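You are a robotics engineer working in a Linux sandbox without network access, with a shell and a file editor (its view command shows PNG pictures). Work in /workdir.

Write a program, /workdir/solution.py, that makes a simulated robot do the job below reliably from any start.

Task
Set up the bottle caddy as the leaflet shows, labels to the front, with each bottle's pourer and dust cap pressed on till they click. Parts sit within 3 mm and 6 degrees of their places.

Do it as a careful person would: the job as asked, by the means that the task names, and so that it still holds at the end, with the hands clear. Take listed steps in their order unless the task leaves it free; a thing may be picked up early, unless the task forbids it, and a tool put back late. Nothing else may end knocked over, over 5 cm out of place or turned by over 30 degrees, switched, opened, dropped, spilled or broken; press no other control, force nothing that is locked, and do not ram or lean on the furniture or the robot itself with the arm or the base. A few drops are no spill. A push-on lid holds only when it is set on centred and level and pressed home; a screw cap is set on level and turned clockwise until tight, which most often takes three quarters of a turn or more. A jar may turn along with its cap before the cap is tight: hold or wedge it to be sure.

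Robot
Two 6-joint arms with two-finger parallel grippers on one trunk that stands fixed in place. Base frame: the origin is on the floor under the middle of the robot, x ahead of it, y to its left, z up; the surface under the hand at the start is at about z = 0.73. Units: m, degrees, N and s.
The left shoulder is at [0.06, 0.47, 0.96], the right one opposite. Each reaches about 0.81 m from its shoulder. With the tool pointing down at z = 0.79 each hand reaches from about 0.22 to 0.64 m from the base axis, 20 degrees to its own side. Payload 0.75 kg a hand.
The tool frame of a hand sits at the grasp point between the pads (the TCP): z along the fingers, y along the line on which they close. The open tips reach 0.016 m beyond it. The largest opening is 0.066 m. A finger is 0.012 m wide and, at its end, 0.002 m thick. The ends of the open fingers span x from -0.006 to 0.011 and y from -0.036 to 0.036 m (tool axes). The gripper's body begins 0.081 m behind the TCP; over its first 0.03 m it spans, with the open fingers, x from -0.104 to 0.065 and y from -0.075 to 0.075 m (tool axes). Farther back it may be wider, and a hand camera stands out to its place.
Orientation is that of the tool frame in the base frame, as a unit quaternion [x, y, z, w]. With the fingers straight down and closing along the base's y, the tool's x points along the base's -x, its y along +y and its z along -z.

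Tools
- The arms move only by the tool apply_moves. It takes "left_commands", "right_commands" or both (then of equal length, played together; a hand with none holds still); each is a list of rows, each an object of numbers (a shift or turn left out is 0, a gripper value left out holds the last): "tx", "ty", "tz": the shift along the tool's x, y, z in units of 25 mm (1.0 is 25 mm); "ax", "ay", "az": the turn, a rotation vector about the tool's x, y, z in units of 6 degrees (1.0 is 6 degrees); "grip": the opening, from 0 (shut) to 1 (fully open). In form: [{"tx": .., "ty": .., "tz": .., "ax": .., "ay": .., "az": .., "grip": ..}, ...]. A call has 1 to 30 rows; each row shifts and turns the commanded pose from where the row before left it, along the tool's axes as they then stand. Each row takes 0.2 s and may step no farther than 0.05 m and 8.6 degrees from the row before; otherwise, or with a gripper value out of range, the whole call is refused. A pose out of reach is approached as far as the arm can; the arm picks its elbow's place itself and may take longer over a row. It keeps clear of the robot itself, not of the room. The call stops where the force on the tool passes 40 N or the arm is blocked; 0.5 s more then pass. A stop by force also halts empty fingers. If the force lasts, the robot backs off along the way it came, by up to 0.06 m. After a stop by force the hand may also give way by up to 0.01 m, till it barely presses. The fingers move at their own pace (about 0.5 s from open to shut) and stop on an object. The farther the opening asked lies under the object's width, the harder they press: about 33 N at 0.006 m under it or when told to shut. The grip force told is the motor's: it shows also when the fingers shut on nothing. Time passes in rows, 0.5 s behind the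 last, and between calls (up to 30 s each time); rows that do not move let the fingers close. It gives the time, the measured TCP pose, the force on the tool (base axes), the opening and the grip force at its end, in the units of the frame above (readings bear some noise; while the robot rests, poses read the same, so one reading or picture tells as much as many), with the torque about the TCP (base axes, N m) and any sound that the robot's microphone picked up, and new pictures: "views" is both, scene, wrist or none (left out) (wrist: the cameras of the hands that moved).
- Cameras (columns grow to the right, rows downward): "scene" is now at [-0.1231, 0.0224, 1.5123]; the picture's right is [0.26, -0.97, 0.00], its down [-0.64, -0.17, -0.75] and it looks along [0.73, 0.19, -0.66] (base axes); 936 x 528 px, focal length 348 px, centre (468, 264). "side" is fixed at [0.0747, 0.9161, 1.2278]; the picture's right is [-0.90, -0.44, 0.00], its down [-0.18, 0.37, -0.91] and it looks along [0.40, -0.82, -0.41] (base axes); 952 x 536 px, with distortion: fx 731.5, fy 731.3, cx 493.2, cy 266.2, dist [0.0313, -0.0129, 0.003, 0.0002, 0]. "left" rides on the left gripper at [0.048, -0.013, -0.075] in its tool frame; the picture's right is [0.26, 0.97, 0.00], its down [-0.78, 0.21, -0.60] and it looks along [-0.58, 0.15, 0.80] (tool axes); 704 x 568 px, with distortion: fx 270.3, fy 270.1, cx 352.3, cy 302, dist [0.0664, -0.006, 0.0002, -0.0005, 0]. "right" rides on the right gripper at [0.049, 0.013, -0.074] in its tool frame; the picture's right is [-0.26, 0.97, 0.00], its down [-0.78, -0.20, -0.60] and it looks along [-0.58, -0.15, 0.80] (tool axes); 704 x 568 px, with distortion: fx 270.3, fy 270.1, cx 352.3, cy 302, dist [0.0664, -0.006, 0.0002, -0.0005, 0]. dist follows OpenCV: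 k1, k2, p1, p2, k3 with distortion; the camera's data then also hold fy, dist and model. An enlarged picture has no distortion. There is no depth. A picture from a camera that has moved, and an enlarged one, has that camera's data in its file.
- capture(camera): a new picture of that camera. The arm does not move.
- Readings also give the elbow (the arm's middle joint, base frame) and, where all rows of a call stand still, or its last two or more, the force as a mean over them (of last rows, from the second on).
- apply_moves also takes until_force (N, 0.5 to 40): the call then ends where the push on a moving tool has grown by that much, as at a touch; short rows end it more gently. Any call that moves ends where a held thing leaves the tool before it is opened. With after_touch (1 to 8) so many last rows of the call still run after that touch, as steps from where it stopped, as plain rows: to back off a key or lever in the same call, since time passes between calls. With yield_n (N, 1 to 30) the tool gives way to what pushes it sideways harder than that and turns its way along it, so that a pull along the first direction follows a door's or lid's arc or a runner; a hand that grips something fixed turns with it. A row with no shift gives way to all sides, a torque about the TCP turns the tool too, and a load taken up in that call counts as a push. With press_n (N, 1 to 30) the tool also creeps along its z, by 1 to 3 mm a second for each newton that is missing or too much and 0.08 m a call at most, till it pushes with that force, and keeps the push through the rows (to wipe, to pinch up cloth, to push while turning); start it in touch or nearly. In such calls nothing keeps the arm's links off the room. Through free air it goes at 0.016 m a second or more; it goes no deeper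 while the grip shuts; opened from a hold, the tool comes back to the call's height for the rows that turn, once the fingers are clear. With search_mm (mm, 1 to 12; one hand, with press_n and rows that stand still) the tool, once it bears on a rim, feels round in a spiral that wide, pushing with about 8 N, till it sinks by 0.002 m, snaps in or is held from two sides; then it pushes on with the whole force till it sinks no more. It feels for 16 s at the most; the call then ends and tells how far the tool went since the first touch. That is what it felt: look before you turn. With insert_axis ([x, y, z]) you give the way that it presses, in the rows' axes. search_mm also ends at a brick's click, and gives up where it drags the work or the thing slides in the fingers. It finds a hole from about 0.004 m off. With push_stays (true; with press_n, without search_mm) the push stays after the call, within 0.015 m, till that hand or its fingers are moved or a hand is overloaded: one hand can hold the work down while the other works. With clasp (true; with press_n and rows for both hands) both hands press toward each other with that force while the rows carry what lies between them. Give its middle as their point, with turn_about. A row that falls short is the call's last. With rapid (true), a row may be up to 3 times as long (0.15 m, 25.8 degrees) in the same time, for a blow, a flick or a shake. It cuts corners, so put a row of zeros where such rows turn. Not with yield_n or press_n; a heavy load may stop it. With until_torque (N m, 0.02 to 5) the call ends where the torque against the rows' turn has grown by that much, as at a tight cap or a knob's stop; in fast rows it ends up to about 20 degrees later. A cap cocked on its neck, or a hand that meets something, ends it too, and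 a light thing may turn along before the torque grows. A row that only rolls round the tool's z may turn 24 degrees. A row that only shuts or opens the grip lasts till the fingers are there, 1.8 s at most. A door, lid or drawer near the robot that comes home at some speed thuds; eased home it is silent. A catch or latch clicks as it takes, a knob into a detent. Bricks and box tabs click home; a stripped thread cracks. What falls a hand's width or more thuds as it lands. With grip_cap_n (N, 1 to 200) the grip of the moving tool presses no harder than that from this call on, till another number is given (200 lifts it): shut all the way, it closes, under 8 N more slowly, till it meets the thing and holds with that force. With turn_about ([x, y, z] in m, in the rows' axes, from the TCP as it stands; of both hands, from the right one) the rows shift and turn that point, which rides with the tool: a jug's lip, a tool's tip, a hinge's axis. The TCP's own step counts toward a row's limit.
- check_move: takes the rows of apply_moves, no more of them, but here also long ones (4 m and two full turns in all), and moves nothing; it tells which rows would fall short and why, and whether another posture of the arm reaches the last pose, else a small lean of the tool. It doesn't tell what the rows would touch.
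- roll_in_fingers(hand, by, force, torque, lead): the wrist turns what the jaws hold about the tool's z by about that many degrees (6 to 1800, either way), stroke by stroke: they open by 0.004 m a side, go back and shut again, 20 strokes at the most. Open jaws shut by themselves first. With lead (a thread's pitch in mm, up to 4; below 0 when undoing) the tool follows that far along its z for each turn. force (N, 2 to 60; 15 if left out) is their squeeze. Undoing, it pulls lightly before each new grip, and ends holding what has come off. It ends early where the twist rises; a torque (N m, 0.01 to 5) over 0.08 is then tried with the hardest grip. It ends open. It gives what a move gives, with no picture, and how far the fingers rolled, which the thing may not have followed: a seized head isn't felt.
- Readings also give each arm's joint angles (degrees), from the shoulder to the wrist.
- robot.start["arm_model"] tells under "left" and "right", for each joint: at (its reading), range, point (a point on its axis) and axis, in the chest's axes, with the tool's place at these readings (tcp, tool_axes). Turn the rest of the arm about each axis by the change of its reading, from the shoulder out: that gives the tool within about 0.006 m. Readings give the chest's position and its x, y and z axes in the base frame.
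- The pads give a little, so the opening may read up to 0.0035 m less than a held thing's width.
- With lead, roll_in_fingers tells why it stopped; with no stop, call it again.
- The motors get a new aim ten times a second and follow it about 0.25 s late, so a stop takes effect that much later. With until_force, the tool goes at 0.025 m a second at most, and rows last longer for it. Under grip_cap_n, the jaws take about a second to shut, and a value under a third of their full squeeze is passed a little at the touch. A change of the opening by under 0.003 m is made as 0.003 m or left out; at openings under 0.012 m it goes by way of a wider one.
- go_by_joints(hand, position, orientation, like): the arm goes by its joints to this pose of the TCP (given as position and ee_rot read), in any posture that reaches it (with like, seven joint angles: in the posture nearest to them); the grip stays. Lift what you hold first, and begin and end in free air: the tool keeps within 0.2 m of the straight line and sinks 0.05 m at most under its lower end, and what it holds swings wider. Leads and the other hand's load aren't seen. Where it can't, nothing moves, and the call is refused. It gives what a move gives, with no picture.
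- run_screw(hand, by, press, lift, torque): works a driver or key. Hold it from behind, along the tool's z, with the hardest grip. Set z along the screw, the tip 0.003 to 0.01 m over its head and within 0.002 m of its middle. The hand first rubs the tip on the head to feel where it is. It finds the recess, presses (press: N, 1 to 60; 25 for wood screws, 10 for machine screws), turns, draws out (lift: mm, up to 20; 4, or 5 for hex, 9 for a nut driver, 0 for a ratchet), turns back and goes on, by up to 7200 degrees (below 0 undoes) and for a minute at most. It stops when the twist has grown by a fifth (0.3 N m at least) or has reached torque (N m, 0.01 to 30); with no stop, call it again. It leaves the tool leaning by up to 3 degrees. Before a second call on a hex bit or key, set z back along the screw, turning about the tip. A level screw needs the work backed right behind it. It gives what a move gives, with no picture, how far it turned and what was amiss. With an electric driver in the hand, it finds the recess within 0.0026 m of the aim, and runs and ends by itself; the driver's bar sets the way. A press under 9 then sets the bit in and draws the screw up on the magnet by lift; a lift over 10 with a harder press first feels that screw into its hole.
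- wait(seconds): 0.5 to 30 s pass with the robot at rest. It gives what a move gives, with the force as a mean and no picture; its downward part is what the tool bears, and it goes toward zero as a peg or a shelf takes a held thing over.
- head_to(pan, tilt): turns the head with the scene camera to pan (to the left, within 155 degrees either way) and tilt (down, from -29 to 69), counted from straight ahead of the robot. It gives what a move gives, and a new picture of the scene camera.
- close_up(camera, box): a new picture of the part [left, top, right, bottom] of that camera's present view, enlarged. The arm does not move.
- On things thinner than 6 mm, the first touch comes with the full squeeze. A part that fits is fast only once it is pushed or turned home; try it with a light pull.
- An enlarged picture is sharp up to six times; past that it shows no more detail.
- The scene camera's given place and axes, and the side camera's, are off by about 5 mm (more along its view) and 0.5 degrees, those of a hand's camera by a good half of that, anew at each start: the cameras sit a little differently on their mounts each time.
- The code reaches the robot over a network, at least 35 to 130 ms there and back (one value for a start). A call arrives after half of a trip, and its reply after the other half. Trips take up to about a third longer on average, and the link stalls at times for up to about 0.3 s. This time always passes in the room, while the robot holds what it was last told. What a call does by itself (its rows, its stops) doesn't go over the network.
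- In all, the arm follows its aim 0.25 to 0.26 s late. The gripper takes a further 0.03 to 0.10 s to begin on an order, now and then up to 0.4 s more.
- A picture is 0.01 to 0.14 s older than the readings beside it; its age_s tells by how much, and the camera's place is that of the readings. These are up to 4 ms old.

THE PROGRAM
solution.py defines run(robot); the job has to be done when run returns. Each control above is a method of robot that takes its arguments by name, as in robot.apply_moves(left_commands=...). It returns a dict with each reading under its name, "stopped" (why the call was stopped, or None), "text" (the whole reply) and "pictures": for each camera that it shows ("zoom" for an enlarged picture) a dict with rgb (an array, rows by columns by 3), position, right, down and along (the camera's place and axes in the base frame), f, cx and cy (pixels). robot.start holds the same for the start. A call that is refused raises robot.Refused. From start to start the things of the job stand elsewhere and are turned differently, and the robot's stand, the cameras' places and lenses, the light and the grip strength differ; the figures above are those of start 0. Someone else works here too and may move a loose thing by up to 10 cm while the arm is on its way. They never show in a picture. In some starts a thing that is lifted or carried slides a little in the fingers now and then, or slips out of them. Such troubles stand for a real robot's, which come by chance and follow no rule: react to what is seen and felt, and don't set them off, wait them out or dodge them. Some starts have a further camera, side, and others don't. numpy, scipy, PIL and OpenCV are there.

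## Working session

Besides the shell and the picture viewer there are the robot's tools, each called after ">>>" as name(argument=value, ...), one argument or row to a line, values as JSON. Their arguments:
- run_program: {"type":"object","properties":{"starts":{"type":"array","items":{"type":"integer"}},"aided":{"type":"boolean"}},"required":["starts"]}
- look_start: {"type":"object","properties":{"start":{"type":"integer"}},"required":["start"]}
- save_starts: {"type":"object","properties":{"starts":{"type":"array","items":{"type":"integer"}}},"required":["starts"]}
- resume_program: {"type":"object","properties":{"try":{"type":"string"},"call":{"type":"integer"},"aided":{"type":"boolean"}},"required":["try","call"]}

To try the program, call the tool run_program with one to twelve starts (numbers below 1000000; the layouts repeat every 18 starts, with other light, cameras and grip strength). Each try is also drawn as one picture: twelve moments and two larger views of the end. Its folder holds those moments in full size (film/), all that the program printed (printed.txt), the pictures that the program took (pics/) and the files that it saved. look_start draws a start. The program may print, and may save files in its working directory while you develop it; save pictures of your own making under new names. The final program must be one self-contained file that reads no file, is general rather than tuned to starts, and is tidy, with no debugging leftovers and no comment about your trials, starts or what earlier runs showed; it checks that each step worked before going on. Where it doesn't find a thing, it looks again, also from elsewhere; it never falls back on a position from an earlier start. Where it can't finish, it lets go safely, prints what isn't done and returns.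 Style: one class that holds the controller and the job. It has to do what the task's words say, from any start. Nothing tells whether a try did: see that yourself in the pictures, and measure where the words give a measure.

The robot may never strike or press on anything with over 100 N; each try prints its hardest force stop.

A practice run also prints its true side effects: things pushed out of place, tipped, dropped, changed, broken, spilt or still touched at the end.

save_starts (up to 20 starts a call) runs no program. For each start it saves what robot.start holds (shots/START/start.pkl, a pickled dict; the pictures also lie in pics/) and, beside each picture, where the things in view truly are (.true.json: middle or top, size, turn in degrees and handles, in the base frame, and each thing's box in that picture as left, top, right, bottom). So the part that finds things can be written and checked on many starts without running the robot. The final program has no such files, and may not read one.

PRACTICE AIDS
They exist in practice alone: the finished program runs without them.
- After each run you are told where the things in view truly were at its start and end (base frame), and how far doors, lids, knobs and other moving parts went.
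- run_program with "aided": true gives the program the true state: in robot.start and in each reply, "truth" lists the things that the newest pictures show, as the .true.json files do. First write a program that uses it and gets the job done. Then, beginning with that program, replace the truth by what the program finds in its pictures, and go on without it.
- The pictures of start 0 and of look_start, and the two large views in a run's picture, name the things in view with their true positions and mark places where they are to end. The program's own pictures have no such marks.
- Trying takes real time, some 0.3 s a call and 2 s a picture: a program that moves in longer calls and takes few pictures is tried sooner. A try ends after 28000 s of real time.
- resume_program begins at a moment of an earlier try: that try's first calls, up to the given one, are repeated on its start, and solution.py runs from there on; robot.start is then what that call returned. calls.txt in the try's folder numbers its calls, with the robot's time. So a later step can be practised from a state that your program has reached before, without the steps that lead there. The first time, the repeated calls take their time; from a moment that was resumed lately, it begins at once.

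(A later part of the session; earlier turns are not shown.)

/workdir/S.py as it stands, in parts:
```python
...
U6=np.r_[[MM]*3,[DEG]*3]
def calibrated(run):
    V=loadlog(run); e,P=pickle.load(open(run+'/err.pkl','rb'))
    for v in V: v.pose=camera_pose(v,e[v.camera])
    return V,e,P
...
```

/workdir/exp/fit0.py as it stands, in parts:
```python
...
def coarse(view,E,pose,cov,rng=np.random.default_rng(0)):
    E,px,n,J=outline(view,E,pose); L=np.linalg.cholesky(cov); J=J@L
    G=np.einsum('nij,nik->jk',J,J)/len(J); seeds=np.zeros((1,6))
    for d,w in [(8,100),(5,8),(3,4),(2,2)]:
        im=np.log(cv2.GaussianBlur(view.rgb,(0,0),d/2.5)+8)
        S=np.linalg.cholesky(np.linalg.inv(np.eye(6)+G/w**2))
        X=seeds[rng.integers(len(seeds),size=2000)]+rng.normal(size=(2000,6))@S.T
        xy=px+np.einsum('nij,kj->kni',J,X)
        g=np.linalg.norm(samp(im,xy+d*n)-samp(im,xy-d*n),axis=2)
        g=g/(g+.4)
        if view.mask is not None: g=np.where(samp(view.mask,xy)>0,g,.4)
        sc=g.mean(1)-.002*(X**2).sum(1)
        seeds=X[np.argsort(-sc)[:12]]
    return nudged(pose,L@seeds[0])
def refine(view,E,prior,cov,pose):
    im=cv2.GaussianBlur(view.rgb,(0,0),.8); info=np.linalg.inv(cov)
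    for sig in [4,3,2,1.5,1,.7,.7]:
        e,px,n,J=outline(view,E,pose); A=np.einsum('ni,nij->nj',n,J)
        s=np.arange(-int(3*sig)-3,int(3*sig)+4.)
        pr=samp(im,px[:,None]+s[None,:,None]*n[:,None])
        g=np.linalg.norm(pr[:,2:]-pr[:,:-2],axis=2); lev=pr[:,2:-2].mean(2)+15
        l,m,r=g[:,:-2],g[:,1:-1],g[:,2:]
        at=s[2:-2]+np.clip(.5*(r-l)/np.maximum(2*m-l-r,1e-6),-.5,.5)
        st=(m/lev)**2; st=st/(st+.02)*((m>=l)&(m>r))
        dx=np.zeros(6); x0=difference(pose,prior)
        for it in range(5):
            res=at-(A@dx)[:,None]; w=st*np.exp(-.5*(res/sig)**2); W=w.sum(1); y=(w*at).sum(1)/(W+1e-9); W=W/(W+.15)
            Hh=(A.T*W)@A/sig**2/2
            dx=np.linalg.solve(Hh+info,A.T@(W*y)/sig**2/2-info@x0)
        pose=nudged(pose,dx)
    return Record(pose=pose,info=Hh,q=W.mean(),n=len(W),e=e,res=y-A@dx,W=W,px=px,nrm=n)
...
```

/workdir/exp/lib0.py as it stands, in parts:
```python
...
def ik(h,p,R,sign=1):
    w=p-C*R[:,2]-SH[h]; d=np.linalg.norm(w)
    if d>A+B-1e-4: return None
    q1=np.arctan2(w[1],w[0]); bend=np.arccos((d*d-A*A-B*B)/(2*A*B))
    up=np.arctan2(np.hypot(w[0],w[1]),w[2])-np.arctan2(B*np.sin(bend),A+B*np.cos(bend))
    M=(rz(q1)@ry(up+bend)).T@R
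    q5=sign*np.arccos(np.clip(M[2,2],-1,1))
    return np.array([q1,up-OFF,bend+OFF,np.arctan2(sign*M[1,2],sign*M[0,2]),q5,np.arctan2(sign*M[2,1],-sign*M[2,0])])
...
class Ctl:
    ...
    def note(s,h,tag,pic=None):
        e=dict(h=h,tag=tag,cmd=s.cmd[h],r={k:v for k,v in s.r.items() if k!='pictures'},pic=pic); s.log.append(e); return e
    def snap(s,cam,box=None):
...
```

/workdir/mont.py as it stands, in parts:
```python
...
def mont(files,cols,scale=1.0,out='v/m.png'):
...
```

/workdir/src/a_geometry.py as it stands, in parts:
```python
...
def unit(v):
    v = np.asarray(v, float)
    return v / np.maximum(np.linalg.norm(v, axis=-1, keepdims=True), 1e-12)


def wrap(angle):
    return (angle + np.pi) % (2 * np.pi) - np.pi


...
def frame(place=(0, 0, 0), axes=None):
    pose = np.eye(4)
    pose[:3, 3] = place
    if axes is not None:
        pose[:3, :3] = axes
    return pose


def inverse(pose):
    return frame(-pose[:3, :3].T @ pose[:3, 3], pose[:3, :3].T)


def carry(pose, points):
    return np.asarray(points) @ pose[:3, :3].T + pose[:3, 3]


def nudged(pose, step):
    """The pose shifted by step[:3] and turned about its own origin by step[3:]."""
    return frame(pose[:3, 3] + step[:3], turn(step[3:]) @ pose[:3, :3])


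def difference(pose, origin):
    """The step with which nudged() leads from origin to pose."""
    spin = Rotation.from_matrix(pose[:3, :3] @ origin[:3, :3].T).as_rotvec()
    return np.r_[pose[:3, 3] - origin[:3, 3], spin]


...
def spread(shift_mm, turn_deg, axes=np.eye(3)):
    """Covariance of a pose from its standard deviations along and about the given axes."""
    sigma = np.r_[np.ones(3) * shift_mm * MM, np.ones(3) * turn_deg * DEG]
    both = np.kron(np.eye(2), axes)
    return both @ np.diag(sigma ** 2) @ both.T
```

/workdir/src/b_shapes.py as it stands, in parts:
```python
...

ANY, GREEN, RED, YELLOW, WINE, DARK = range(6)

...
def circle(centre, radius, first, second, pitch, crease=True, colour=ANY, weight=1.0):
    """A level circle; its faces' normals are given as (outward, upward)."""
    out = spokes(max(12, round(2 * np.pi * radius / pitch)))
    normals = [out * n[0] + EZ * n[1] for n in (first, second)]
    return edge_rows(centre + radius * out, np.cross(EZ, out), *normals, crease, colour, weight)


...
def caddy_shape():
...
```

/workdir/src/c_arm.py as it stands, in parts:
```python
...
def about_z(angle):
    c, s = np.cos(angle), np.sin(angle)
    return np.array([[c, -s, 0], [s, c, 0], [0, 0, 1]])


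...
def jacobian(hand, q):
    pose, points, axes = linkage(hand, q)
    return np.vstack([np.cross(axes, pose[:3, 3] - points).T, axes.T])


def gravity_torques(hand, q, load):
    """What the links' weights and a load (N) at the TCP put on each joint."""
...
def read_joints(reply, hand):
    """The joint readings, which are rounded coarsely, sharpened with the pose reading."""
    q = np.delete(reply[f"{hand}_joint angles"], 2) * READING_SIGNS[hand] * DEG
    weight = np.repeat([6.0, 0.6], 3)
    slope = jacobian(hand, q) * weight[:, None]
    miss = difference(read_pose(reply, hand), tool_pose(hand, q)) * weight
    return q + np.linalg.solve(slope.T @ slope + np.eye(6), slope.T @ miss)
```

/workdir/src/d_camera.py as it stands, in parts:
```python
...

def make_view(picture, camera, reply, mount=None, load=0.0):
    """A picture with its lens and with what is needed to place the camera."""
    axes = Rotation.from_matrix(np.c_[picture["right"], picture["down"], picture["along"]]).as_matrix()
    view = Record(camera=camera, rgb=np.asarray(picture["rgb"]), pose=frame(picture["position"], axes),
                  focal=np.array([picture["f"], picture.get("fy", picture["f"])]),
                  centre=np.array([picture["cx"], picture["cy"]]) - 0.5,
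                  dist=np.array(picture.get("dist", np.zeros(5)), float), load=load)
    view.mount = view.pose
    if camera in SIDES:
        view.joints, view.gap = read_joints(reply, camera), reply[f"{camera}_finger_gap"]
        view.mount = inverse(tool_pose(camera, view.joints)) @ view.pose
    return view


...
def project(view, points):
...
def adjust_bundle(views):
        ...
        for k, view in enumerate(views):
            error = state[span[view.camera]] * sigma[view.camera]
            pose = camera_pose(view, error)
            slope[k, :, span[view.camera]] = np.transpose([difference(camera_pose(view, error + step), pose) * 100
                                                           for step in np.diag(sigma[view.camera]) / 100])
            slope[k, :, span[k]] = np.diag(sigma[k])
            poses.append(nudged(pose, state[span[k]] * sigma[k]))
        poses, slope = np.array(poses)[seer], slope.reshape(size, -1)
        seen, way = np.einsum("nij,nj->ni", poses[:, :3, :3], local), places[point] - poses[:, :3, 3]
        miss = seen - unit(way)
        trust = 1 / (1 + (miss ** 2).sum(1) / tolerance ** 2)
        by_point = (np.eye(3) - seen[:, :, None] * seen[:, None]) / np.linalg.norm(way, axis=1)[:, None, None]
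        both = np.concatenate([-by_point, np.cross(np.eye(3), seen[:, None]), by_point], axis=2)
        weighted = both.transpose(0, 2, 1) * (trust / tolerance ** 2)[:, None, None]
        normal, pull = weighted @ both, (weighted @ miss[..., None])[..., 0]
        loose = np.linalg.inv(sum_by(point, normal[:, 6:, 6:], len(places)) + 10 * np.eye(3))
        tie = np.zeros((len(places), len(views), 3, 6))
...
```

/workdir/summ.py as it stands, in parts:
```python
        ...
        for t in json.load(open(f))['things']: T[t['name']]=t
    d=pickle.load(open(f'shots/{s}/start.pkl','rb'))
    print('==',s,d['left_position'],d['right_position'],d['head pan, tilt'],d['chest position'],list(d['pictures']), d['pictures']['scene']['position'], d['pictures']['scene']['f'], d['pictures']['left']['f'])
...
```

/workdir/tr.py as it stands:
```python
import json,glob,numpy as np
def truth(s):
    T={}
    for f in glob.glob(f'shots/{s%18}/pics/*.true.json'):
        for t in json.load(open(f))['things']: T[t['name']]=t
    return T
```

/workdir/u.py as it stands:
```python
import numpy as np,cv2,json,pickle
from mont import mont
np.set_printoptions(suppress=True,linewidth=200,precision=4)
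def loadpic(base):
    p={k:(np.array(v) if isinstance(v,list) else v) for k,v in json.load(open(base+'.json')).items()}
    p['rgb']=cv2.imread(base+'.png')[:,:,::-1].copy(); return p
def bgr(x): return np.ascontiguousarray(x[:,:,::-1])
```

View /workdir/v/a.png

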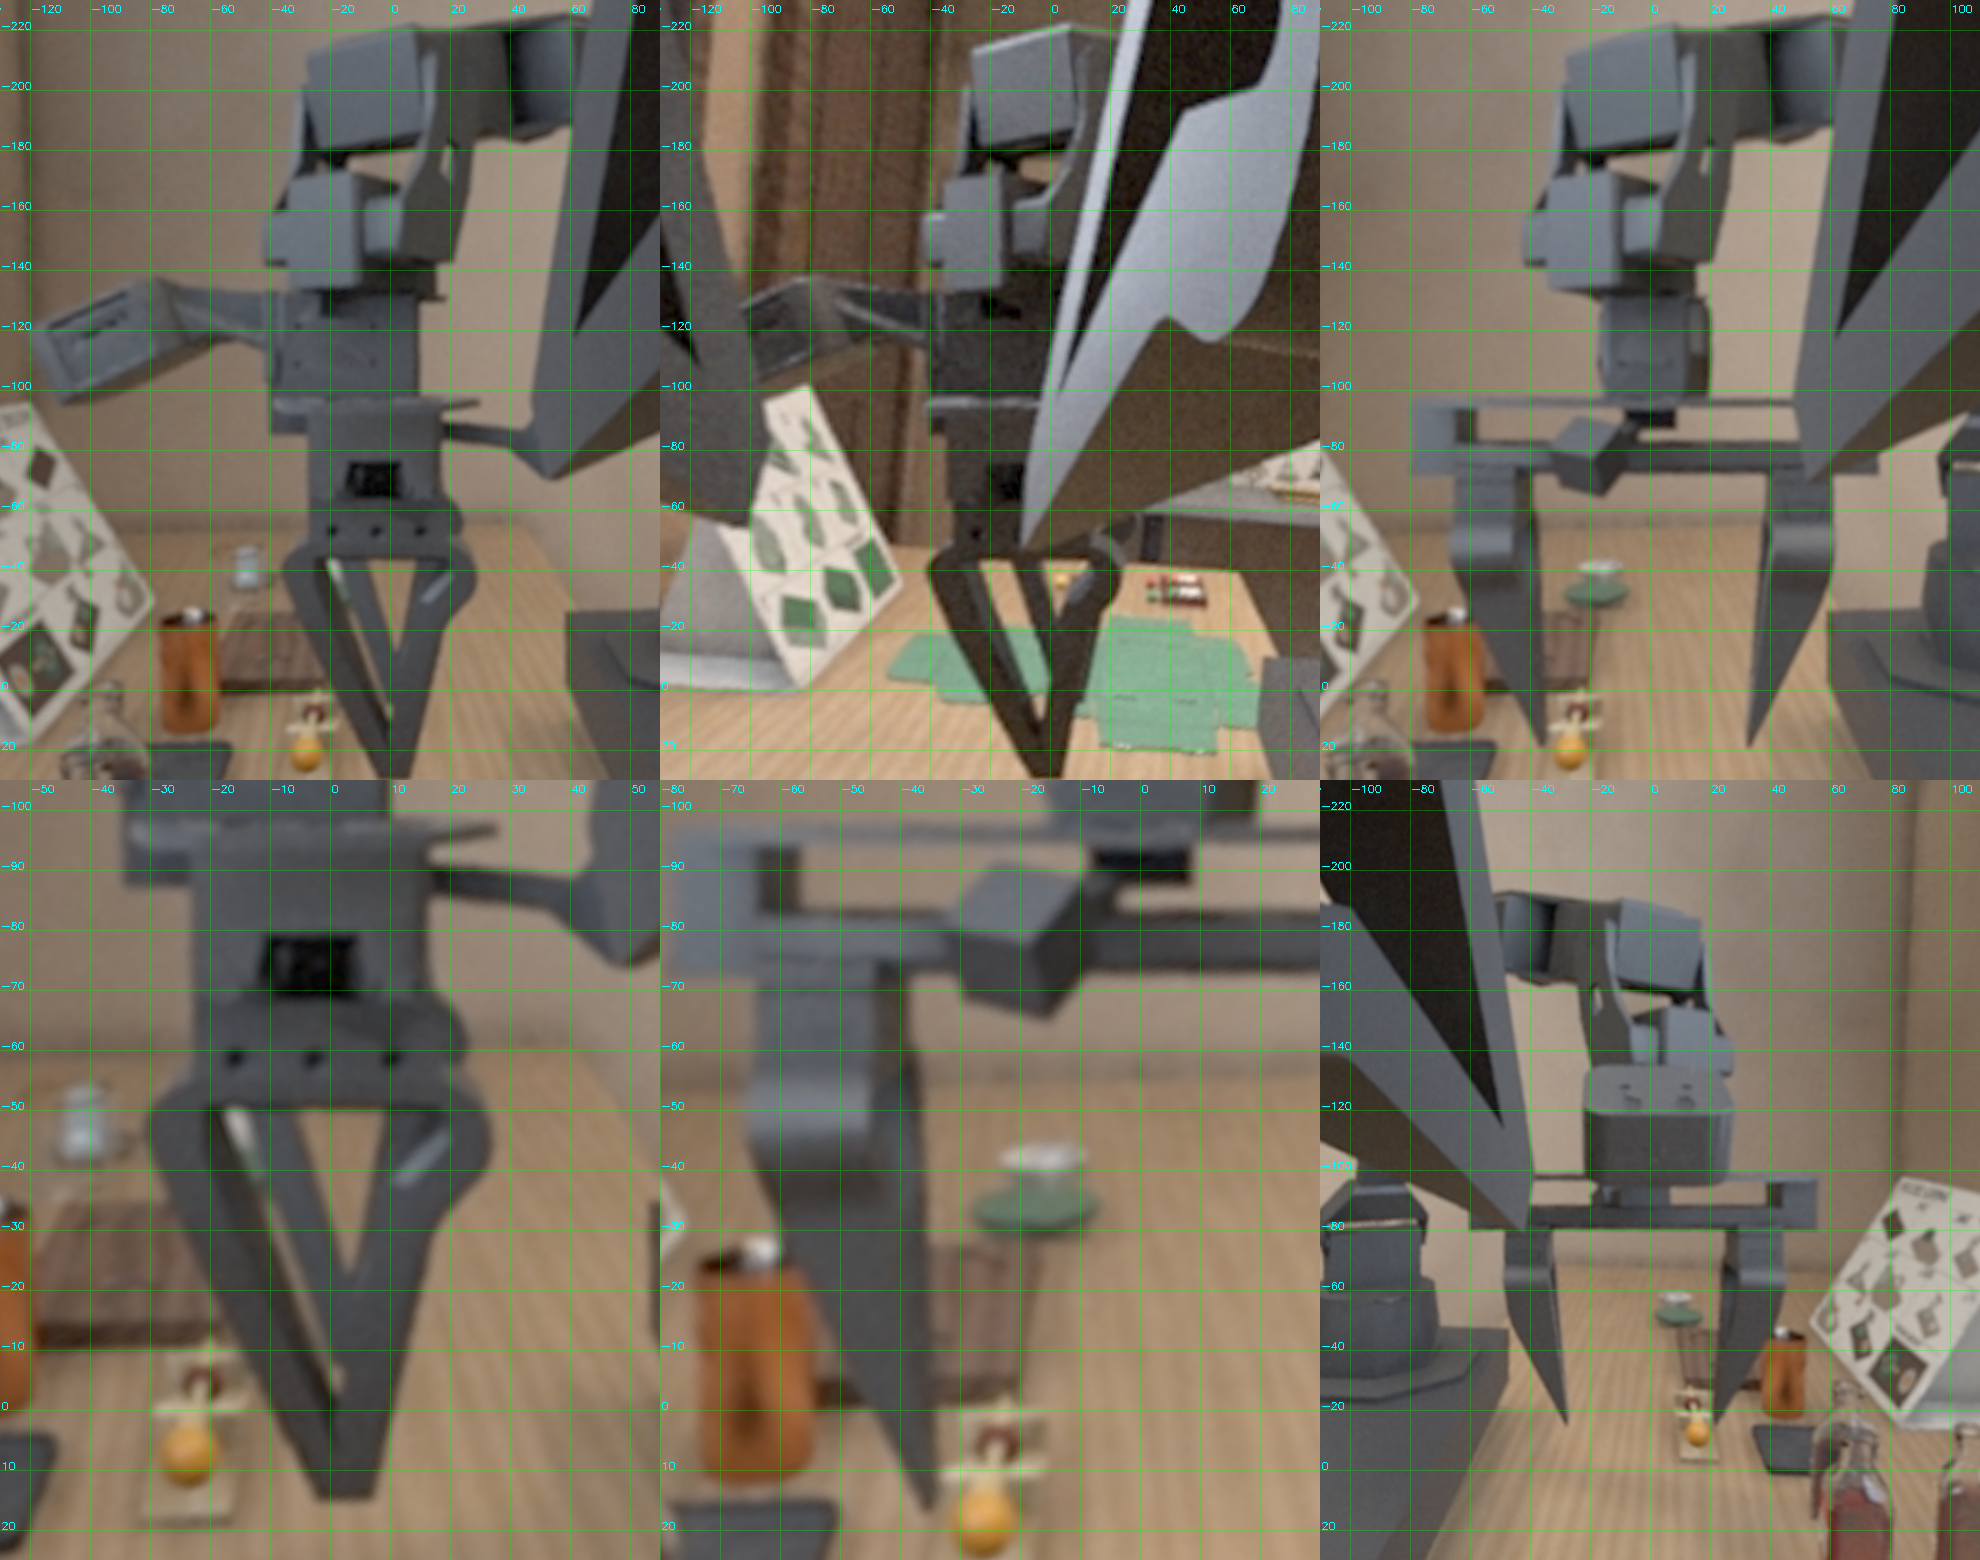

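```bash
cd /workdir; python3 - <<'E'
import sys; sys.path[:0]=['/workdir']
from S import *
V,e,P=calibrated('runs/007_start3')
Z=[v for v in V if v.tag.startswith('zoom')]
mont([bgr(v.rgb) for v in Z],7,.4,'v/a.png')
E
```

```text
(no output)
```

View /workdir/v/a.png

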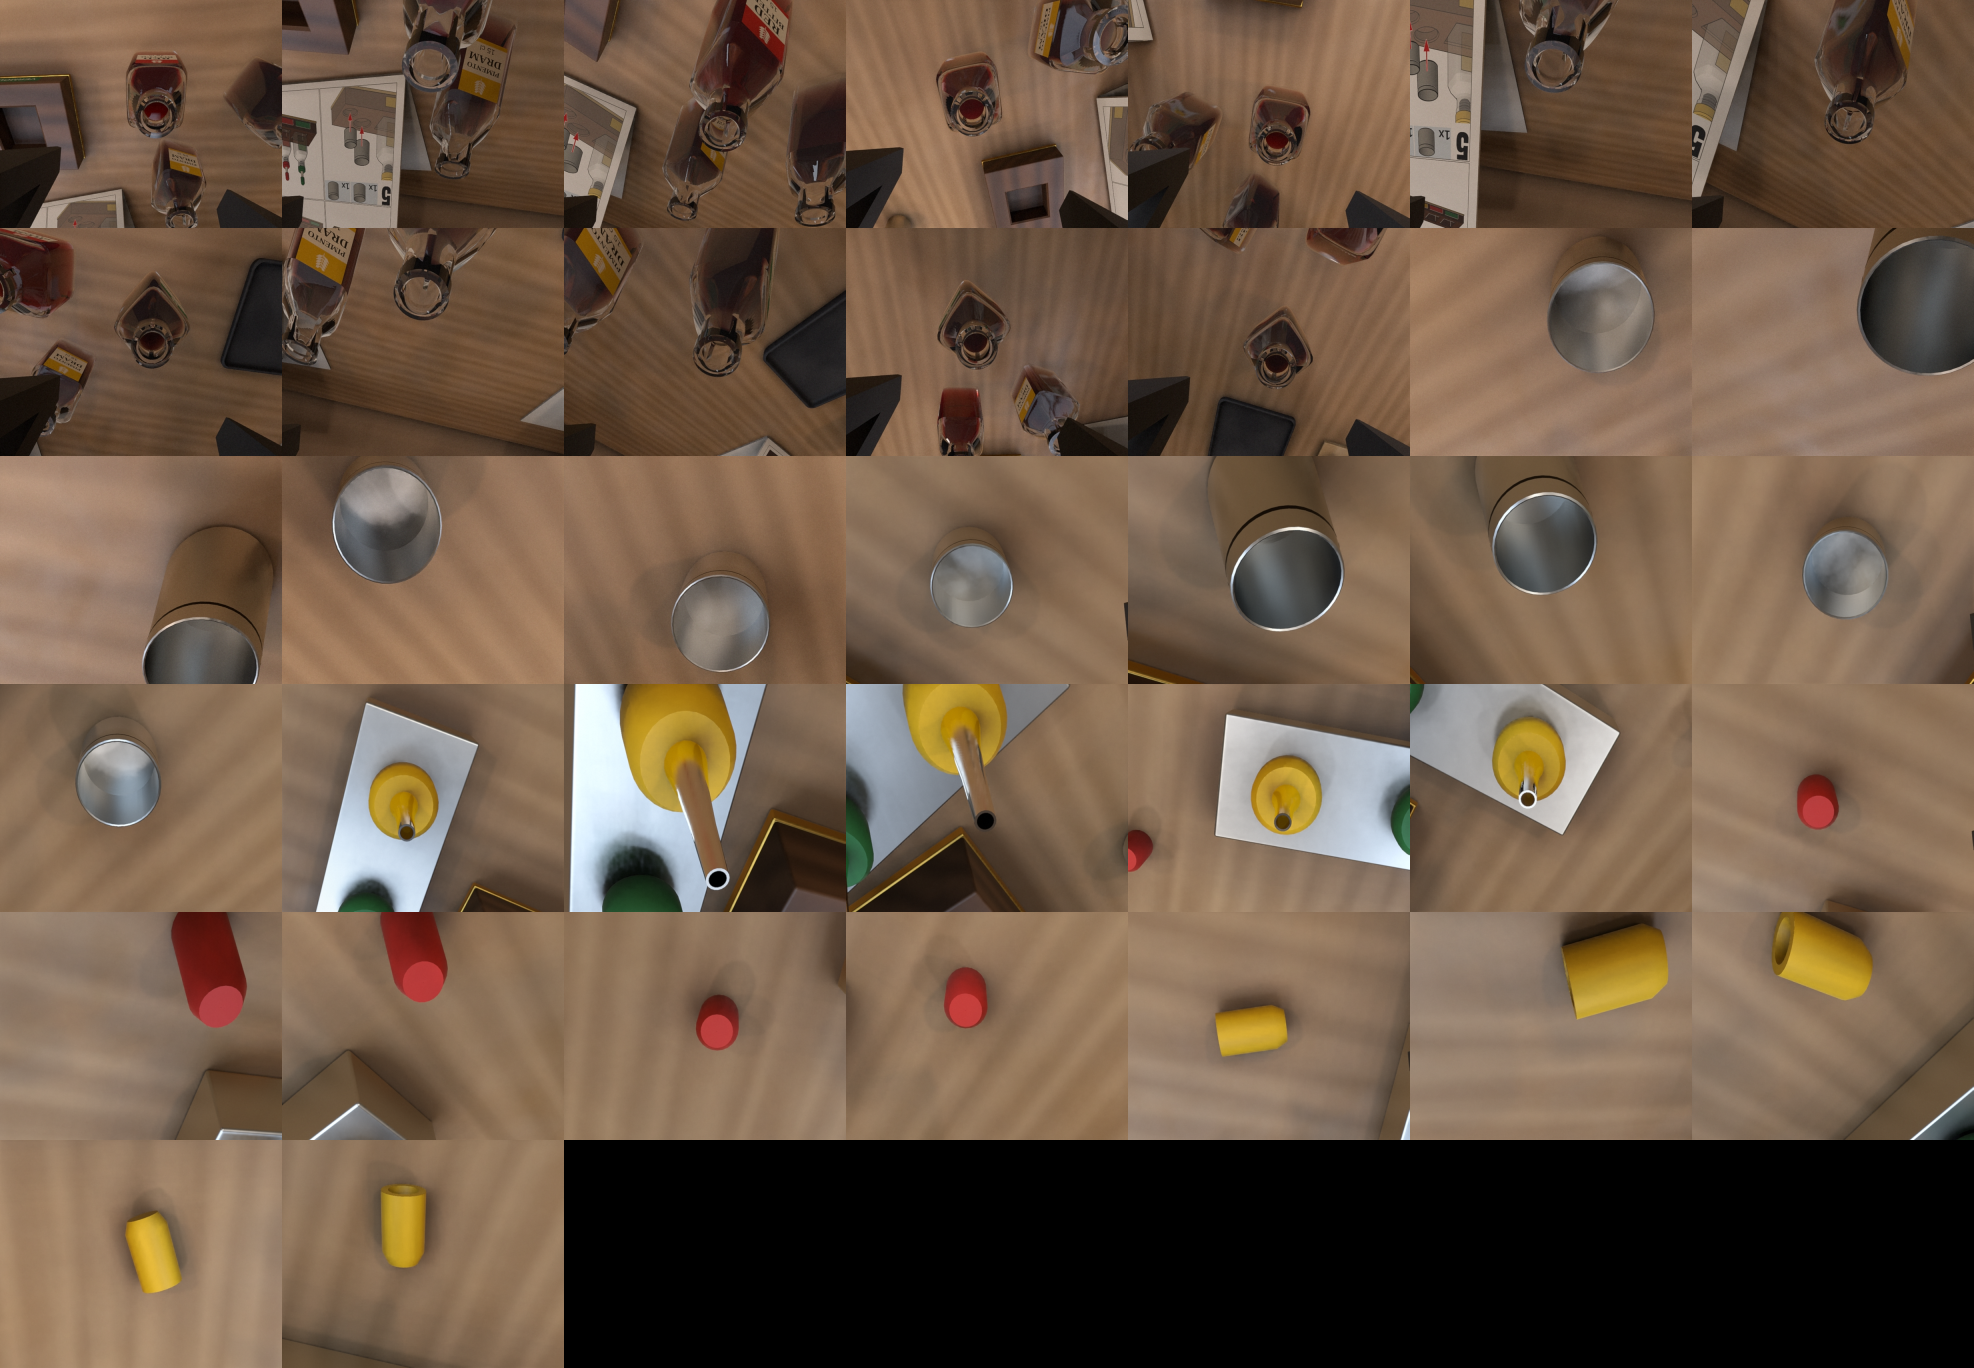

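```bash
cd /workdir; cat > exp/k4.py <<'E'
import sys; sys.path[:0]=['/workdir','exp']
from S import *; import lib0 as l0
for run in ['runs/007_start3','runs/007_start8','runs/007_start12','runs/004_start5','runs/004_start23']:
  L=pickle.load(open(run+'/log.pkl','rb'))
  for h in SIDES:
    lag=[];tau=[];G=[];dq=[];qp=None
    for e in L:
        if e['h']!=h or e['tag']!='rand': continue
        q=read_joints(e['r'],h); qc=l0.ik(h,*e['cmd'],np.sign(q[4]))
        if qc is None: continue
        if qp is not None:
            lag.append(wrap(q-qc)); tau.append(jacobian(h,q).T@np.r_[e['r'][h+'_force'],e['r'][h+'_moment']]); G.append(gravity_torques(h,q,0)); dq.append(q-qp)
        qp=q
    lag,tau,G,dq=map(np.array,(lag,tau,G,dq)); s='';s2=''
    for j in range(6):
        A=np.c_[lag[:,j],G[:,j]]; c=np.linalg.lstsq(A,tau[:,j],rcond=1e-6)[0]; s+=' | %4.0f %5.2f (%.2f)'%(c[0],c[1],np.std(tau[:,j]-A@c))
        ok=abs(dq[:,j])>5*DEG; A=np.c_[-np.sign(dq[ok,j]),G[ok,j],-np.sign(dq[ok,j])*abs(G[ok,j]),np.ones(ok.sum())]; c=np.linalg.lstsq(A,lag[ok,j]/DEG,rcond=1e-6)[0]; s2+=' | %.2f %.2f %.2f %.2f(%.2f)'%(*c,np.std(lag[ok,j]/DEG-A@c))
    print(run[-7:],h[0],s); print('      ',s2)
E
python3 exp/k4.py
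```

```text
_start3 l  |  103  0.00 (1.19) |   29  0.08 (1.43) |  403 -0.46 (1.60) |   -5  0.37 (0.36) | -242  3.32 (2.14) |   -1  0.00 (0.05)
        | 0.14 0.00 0.00 0.02(0.07) | 0.39 0.17 0.10 0.14(0.08) | -0.55 0.35 0.25 -1.00(0.16) | -0.06 0.82 0.57 0.01(0.40) | 0.22 0.03 0.12 0.15(0.16) | -0.01 0.00 -0.00 0.06(0.46)
_start3 r  |  139  0.00 (0.89) |   34  0.05 (1.43) |  463 -0.75 (1.38) |    7  0.31 (0.31) | -150  0.99 (2.02) |    6 -0.00 (0.07)
        | 0.12 0.00 0.00 0.01(0.05) | 0.30 0.15 0.11 0.28(0.07) | 0.09 0.25 0.07 -0.56(0.14) | 0.20 1.21 -0.98 0.04(0.32) | 0.21 -0.29 0.09 0.14(0.15) | 0.09 0.00 -0.00 -0.03(0.30)
_start8 l  |   54  0.00 (1.41) |   41  0.06 (1.34) |  405 -0.50 (1.72) |   -4  0.32 (0.38) | -160  2.93 (2.49) |    4  0.00 (0.07)
        | 0.18 0.00 0.00 -0.03(0.07) | 0.42 0.17 0.11 0.21(0.12) | 0.14 0.20 0.06 -0.41(0.21) | -0.02 0.93 0.19 0.14(0.35) | 0.16 0.48 -0.03 0.01(0.21) | 0.19 0.00 0.00 -0.09(0.38)
_start8 r  |  103  0.00 (1.00) |   42  0.03 (1.51) |  477 -0.74 (1.47) |   -3  0.37 (0.34) |  -98  1.39 (2.32) |    3  0.00 (0.09)
        | 0.21 0.00 0.00 0.02(0.08) | 0.56 0.15 0.09 0.32(0.07) | -0.03 0.19 0.11 -0.33(0.14) | 0.03 0.73 0.48 -0.03(0.29) | 0.27 0.31 -0.15 0.01(0.21) | 0.17 -0.00 -0.00 -0.02(0.30)
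start12 l  |   57  0.00 (1.26) |   12  0.14 (1.43) |  413 -0.55 (1.67) |   -9  0.39 (0.40) | -160  3.21 (2.26) |    2 -0.00 (0.07)
        | 0.14 0.00 0.00 0.00(0.07) | 0.42 0.17 0.09 0.09(0.09) | -0.26 0.32 0.18 -0.84(0.18) | -0.22 0.35 1.50 -0.10(0.41) | 0.24 0.57 0.18 -0.01(0.21) | 0.22 0.00 -0.00 0.15(0.46)
start12 r  |  134  0.00 (1.00) |   33  0.09 (1.52) |  458 -0.61 (1.70) |    0  0.13 (0.37) | -136  2.33 (2.20) |    1  0.00 (0.06)
        | 0.12 0.00 0.00 -0.00(0.08) | 0.47 0.18 0.08 0.10(0.07) | 1.24 0.04 -0.22 0.25(0.11) | -0.04 0.58 0.70 0.01(0.33) | 0.24 0.40 -0.05 0.02(0.15) | 0.13 0.00 -0.00 -0.07(0.40)
_start5 l  |   12  0.00 (0.79) |  -54  0.31 (1.29) |  585 -0.95 (2.30) |   -8 -0.91 (0.22) | -426  7.88 (3.09) |   -0  0.00 (0.04)
        | 0.20 0.00 0.00 -0.01(0.05) | -0.06 0.04 0.14 1.15(0.08) | 4.18 -0.87 -0.99 3.72(0.17) | 0.15 1.60 -0.64 0.02(0.14) | 0.26 1.67 -0.56 -0.12(0.17) | 0.25 0.00 -0.00 0.04(0.15)
_start5 r  |   98  0.00 (1.08) |  -20  0.16 (1.31) |  609 -0.83 (2.38) |   11 -0.17 (0.22) | -390  5.58 (2.71) |    1 -0.00 (0.05)
        | 0.14 0.00 0.00 0.00(0.05) | 0.55 0.20 0.07 -0.05(0.09) | 2.55 -0.69 -0.57 2.98(0.18) | 0.08 1.19 -0.24 0.02(0.12) | 0.09 0.40 0.55 0.08(0.20) | 0.25 -0.00 0.00 -0.09(0.18)
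start23 l  |    4  0.00 (0.89) |  -48  0.32 (1.26) |  593 -0.75 (2.45) |   13 -1.05 (0.22) | -466  8.11 (3.04) |   -1  0.00 (0.05)
        | 0.18 0.00 0.00 -0.01(0.05) | 0.64 0.20 0.06 -0.10(0.10) | -0.59 0.23 0.26 -0.56(0.19) | 0.10 0.72 0.20 0.00(0.14) | 0.12 0.52 0.64 0.00(0.16) | 0.19 0.00 -0.00 0.02(0.20)
start23 r  |  108  0.00 (0.94) |   -5  0.11 (1.52) |  580 -0.82 (2.02) |  -11  0.02 (0.24) | -336  3.46 (2.45) |   -0 -0.00 (0.04)
        | 0.15 0.00 0.00 -0.01(0.05) | 0.15 0.15 0.12 0.32(0.11) | 1.73 0.16 -0.37 -0.23(0.17) | 0.22 1.33 -0.80 -0.00(0.20) | 0.38 0.48 -0.79 -0.00(0.17) | 0.18 0.00 0.00 -0.04(0.20)
```

```bash
cd /workdir; python3 - <<'E'
import sys; sys.path[:0]=['/workdir']
from S import *
ims=[]
for s in list(range(22))+[40,77]:
    d=pickle.load(open(f'shots/{s}/start.pkl','rb')); v=make_view(d['pictures']['scene'],'scene',d)
    u,w=project(v,np.array([.52,.12,.78])).astype(int); k=v.focal[0]/350
    im=cv2.getRectSubPix(bgr(v.rgb),(int(400*k),int(200*k)),(float(u),float(w))); im=cv2.resize(im,(480,240),interpolation=cv2.INTER_CUBIC); cv2.putText(im,str(s),(5,20),0,.7,(255,255,255),2); ims.append(im)
mont(ims,4,1,'v/a.png')
E
```

```text
(no output)
```

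View /workdir/v/a.png

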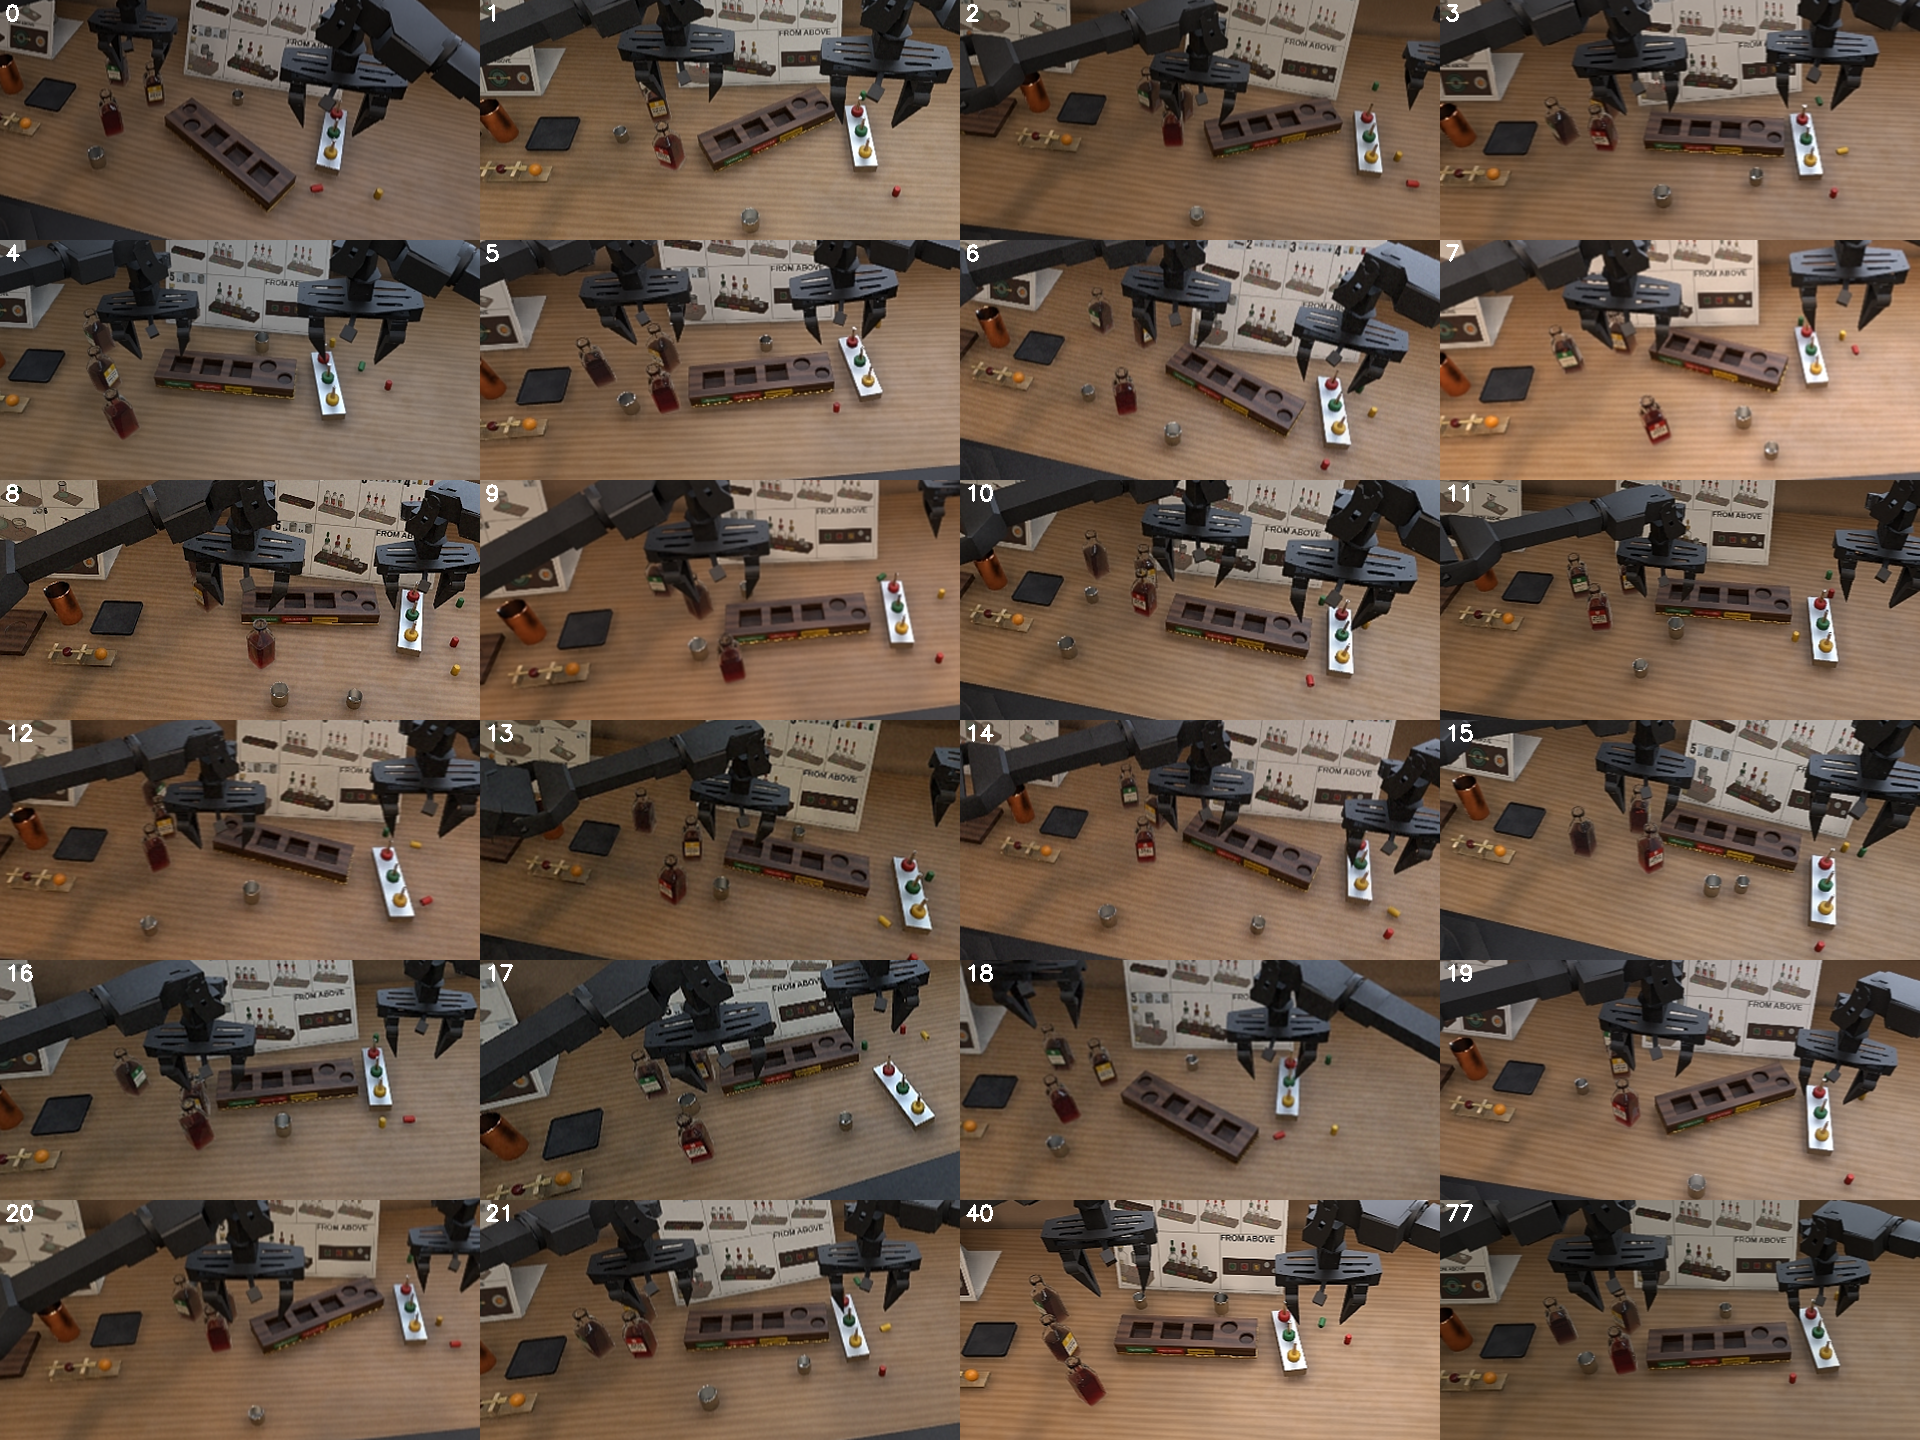

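```bash
cd /workdir; cat > src/e_fit.py <<'E'


# ---------------------------------------------------------------- fitting shapes to pictures

def ramp(value, low, high):
    return np.clip((value - low) / (high - low), 0, 1)


def layers(view, blur):
    """The picture as brightness and two hues (all logarithmic), and as a likeness to each of the colours."""
    if blur not in view.layers:
        smooth = cv2.GaussianBlur(view.rgb.astype(np.float32), (0, 0), blur) / view.white.astype(np.float32)
        r, g, b = np.moveaxis(np.log(smooth + 0.05), 2, 0)
        light, redder, yellower = (r + g) / 2, r - g, g - b
        likeness = {GREEN: ramp(-redder, 0.05, 0.4) * ramp(yellower, 0.0, 0.2),
                    RED: ramp(redder - 0.7 * np.maximum(yellower, 0), 0.3, 0.7),
                    YELLOW: ramp(yellower - abs(redder), 0.15, 0.55) * ramp(redder, -0.1, 0.05),
                    DARK: ramp(-g, 0.75, 1.05),
                    GREY: ramp(-abs(r - b), -0.38, -0.2) * ramp(light, -1.5, -1.1),
                    WHITE: ramp(-abs(r - b), -0.38, -0.22) * ramp(light, -0.6, -0.3)}
        view.layers[blur] = {ANY: cv2.merge([light, 1.5 * redder, yellower]), **likeness}
    return view.layers[blur]


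def sample(image, pixels):
    return cv2.remap(image, pixels.astype(np.float32), None, cv2.INTER_LINEAR, borderMode=cv2.BORDER_REPLICATE)


def placed(solids, pose):
    return [planes @ inverse(pose) for planes in solids]


def hidden(eye, points, solids, margin, own=False):
    """Which points lie in or behind one of the solids; a thing's own solids hide only what is behind them."""
    result = np.zeros(len(points), bool)
    for planes in solids:
        slope = (points - eye) @ planes[:, :3].T + 1e-12
        crossing = (margin - planes[:, :3] @ eye - planes[:, 3]) / slope
        enter, leave = np.where(slope < 0, crossing, 0).max(1), np.where(slope > 0, crossing, 9).min(1)
        result |= (enter < np.minimum(leave, 1)) & (leave < (1 if own else np.inf))
    return result


def in_sight(view, points, screens):
    pixels = project(view, points)
    inside = ((pixels > 3) & (pixels < np.array(view.rgb.shape[1::-1]) - 4)).all(1)
    inside[inside] = ~hidden(view.pose[:3, 3], points[inside], screens, 0.7 * MM)
    return inside


def outline(view, shape, pose, screens):
    """The edge samples that the view shows, with their pixels, outward normals and motion per step of the pose."""
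    eye = carry(inverse(pose), view.pose[:3, 3])
    rows = shape.edges
    first, second = (((eye - rows[:, :3]) * rows[:, k:k + 3]).sum(1) > 0 for k in (6, 9))
    rows = rows[np.choose(rows[:, 12].astype(int), [first ^ second, first | second, first])]
    rows = rows[~hidden(eye, rows[:, :3], shape.solids, 0.3 * MM, own=True)]
    seen = rows[in_sight(view, carry(pose, rows[:, :3]), screens)]
    points = carry(pose, seen[:, :3])
    pixels = project(view, points)
    by_shift = np.stack([(project(view, points + 1e-5 * axis) - pixels) / 1e-5 for axis in np.eye(3)], 2)
    along, out = (np.einsum("nij,nj->ni", by_shift, v @ pose[:3, :3].T)
                  for v in (seen[:, 3:6], seen[:, 6:9] + seen[:, 9:12]))
    normals = unit(along[:, ::-1] * (1, -1))
    normals *= np.where((normals * out).sum(1, keepdims=True) < 0, -1, 1)
    motion = np.concatenate([by_shift, np.cross((points - pose[:3, 3])[:, None], by_shift)], 2)
    length = np.linalg.norm(along, axis=1) / np.linalg.norm(by_shift, 2, axis=(1, 2))
    return Record(pixels=pixels, normals=normals, motion=motion, colour=seen[:, 13].astype(int),
                  weight=seen[:, 14] * length, share=len(seen) / max(len(rows), 1))


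def edge_strength(view, edges, pixels, reach):
    """How clearly each sample lies on an edge of its kind; pixels holds rows of positions for all samples."""
    images = layers(view, max(reach / 2.5, 0.9))
    strength = np.zeros(pixels.shape[:2], np.float32)
    for colour in np.unique(edges.colour):
        part = edges.colour == colour
        inner, outer = (sample(images[colour], pixels[:, part] + side * reach * edges.normals[part]) for side in (-1, 1))
        strength[:, part] = np.linalg.norm(inner - outer, axis=2) if colour == ANY else np.maximum(inner - outer, 0)
    return strength


def rough_fit(view, shape, pose, doubt, screens):
    """Tries poses at random within the doubt (a covariance), narrowing down on the best."""
    edges = outline(view, shape, pose, screens)
    root = np.linalg.cholesky(doubt + 1e-14 * np.eye(6))
    motion = edges.motion @ root
    stretch = np.einsum("nij,nik->jk", motion, motion) / len(motion)
    coarsest = min(np.sqrt(np.trace(stretch)) / 2, np.ptp(edges.pixels, axis=0).min() / 5)
    chance, best, width = np.random.default_rng(0), np.zeros((1, 6)), np.inf
    for reach in [r for r in (16, 8, 4) if r < coarsest] + [2, 2]:
        scatter = np.linalg.cholesky(np.linalg.inv(np.eye(6) + stretch / width ** 2))
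        tries = np.vstack([best, best[chance.integers(len(best), size=700)] + chance.normal(size=(700, 6)) @ scatter.T])
        strength = edge_strength(view, edges, edges.pixels + np.tensordot(tries, motion, (1, 2)), reach)
        score = np.average(strength / (strength + 0.3), axis=1, weights=edges.weight) - 0.003 * (tries ** 2).sum(1)
        best, width = tries[np.argsort(-score)[:8]], 0.7 * reach
    return nudged(pose, root @ best[0])


def fit(view, shape, expected, doubt, screens):
    """Fits a shape's edges to one view. Gives the pose, what the view tells about it (an information matrix),
    how well the edges match (0 to 1) and the share of them that is in sight; None if too little is."""
    if len(outline(view, shape, expected, screens).pixels) < 15:
        return None
    pose = rough_fit(view, shape, expected, doubt, screens)
    belief = np.linalg.inv(doubt + 1e-14 * np.eye(6))
    for slack in (3, 2, 1.5, 1.2, 1.2):
        edges = outline(view, shape, pose, screens)
        if len(edges.pixels) < 15:
            return None
        offsets = np.arange(-round(3 * slack) - 2, round(3 * slack) + 3.0)[:, None]
        profile = edge_strength(view, edges, edges.pixels + offsets[..., None] * edges.normals, 1)
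        before, peak, after = profile[:-2], profile[1:-1], profile[2:]
        spot = offsets[1:-1] + np.clip((after - before) / np.maximum(4 * peak - 2 * (before + after), 1e-6), -0.5, 0.5)
        clarity = peak ** 2 / (peak ** 2 + 0.1 ** 2) * ((peak >= before) & (peak > after))
        slope, step = np.einsum("ni,nij->nj", edges.normals, edges.motion), np.zeros(6)
        for _ in range(4):
            vote = clarity * np.exp(-0.5 * ((spot - slope @ step) / slack) ** 2)
            target, found = (vote * spot).sum(0) / (vote.sum(0) + 1e-9), vote.sum(0) / (vote.sum(0) + 0.15)
            weighted = slope.T * found * edges.weight / slack ** 2 * min(1, 30 / edges.weight.sum())
            step = np.linalg.solve(weighted @ slope + belief, weighted @ target - belief @ difference(pose, expected))
        pose = nudged(pose, step)
    return Record(pose=pose, information=weighted @ slope, match=np.average(vote.max(0), weights=edges.weight),
                  share=edges.share)
E
python3 - <<'E'
import re
s=open('/workdir/src/b_shapes.py').read()
s=s.replace("ANY, GREEN, RED, YELLOW, WINE, DARK = range(6)","ANY, GREEN, RED, YELLOW, DARK, GREY, WHITE = range(7)")
open('/workdir/src/b_shapes.py','w').write(s)
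s=open('/workdir/src/d_camera.py').read()
s=s.replace("camera, reply, mount=None, load=0.0","camera, reply, load=0.0").replace("float), load=load)","float), load=load,\n                  white=np.full(3, 170.0), layers={})")
open('/workdir/src/d_camera.py','w').write(s)
E
cat >> S.py <<'E'
import tr
def tpose(t):
    return frame([*t['centre'][:2],t['foot_top_z'][0]],about_z(t['yaw']*DEG))
def draw(v,shape,pose,screens=(),im=None,col=(0,255,0)):
    im=bgr(v.rgb) if im is None else im
    for p in outline(v,shape,pose,screens).pixels: cv2.circle(im,(int(p[0]*16),int(p[1]*16)),9,col,-1,cv2.LINE_AA,4)
    return im
E
cat > exp/c2.py <<'E'
import sys; sys.path[:0]=['/workdir']
from S import *
for s in(3,8,12):
    V,e,P=calibrated(f'runs/007_start{s}'); T=tr.truth(s); C=tpose(T['bottle caddy']); sh=caddy_shape()
    H=np.zeros((6,6)); g=np.zeros(6); D=[]
    for v in V[1:79]:
        f=fit(v,sh,C,spread(3,.7),[]); v.layers={}
        if f and f.match>.45 and f.share>.9:
            I=np.linalg.inv(np.linalg.inv(f.information)+spread(.3,.05)); H+=I; g+=I@difference(f.pose,C); D.append(np.r_[difference(f.pose,C)/U6,f.match])
    d=np.linalg.solve(H,g); print(s,len(D),d/U6,np.std(D,0),np.mean(D,0)[6])
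    pickle.dump(nudged(C,d),open(f'runs/007_start{s}/caddy.pkl','wb'))
E
python3 exp/c2.py
```

```text
3 41 [ 2.8929  0.5233  1.6043 -0.0797  0.0212 -0.048 ] [0.6046 0.8578 0.7162 0.1173 0.0999 0.0972 0.0917] 0.7091856562370713
8 49 [-5.2174 -0.7829  0.5328 -0.0373  0.183   0.1192] [0.5569 0.9344 0.5693 0.0751 0.1129 0.0922 0.0829] 0.7247933106694633
12 47 [-1.3045 -5.2498 -0.9072 -0.0202  0.2131 -0.1801] [0.7453 0.9814 1.3458 0.0702 0.0783 0.0776 0.0912] 0.7437535246394522
```

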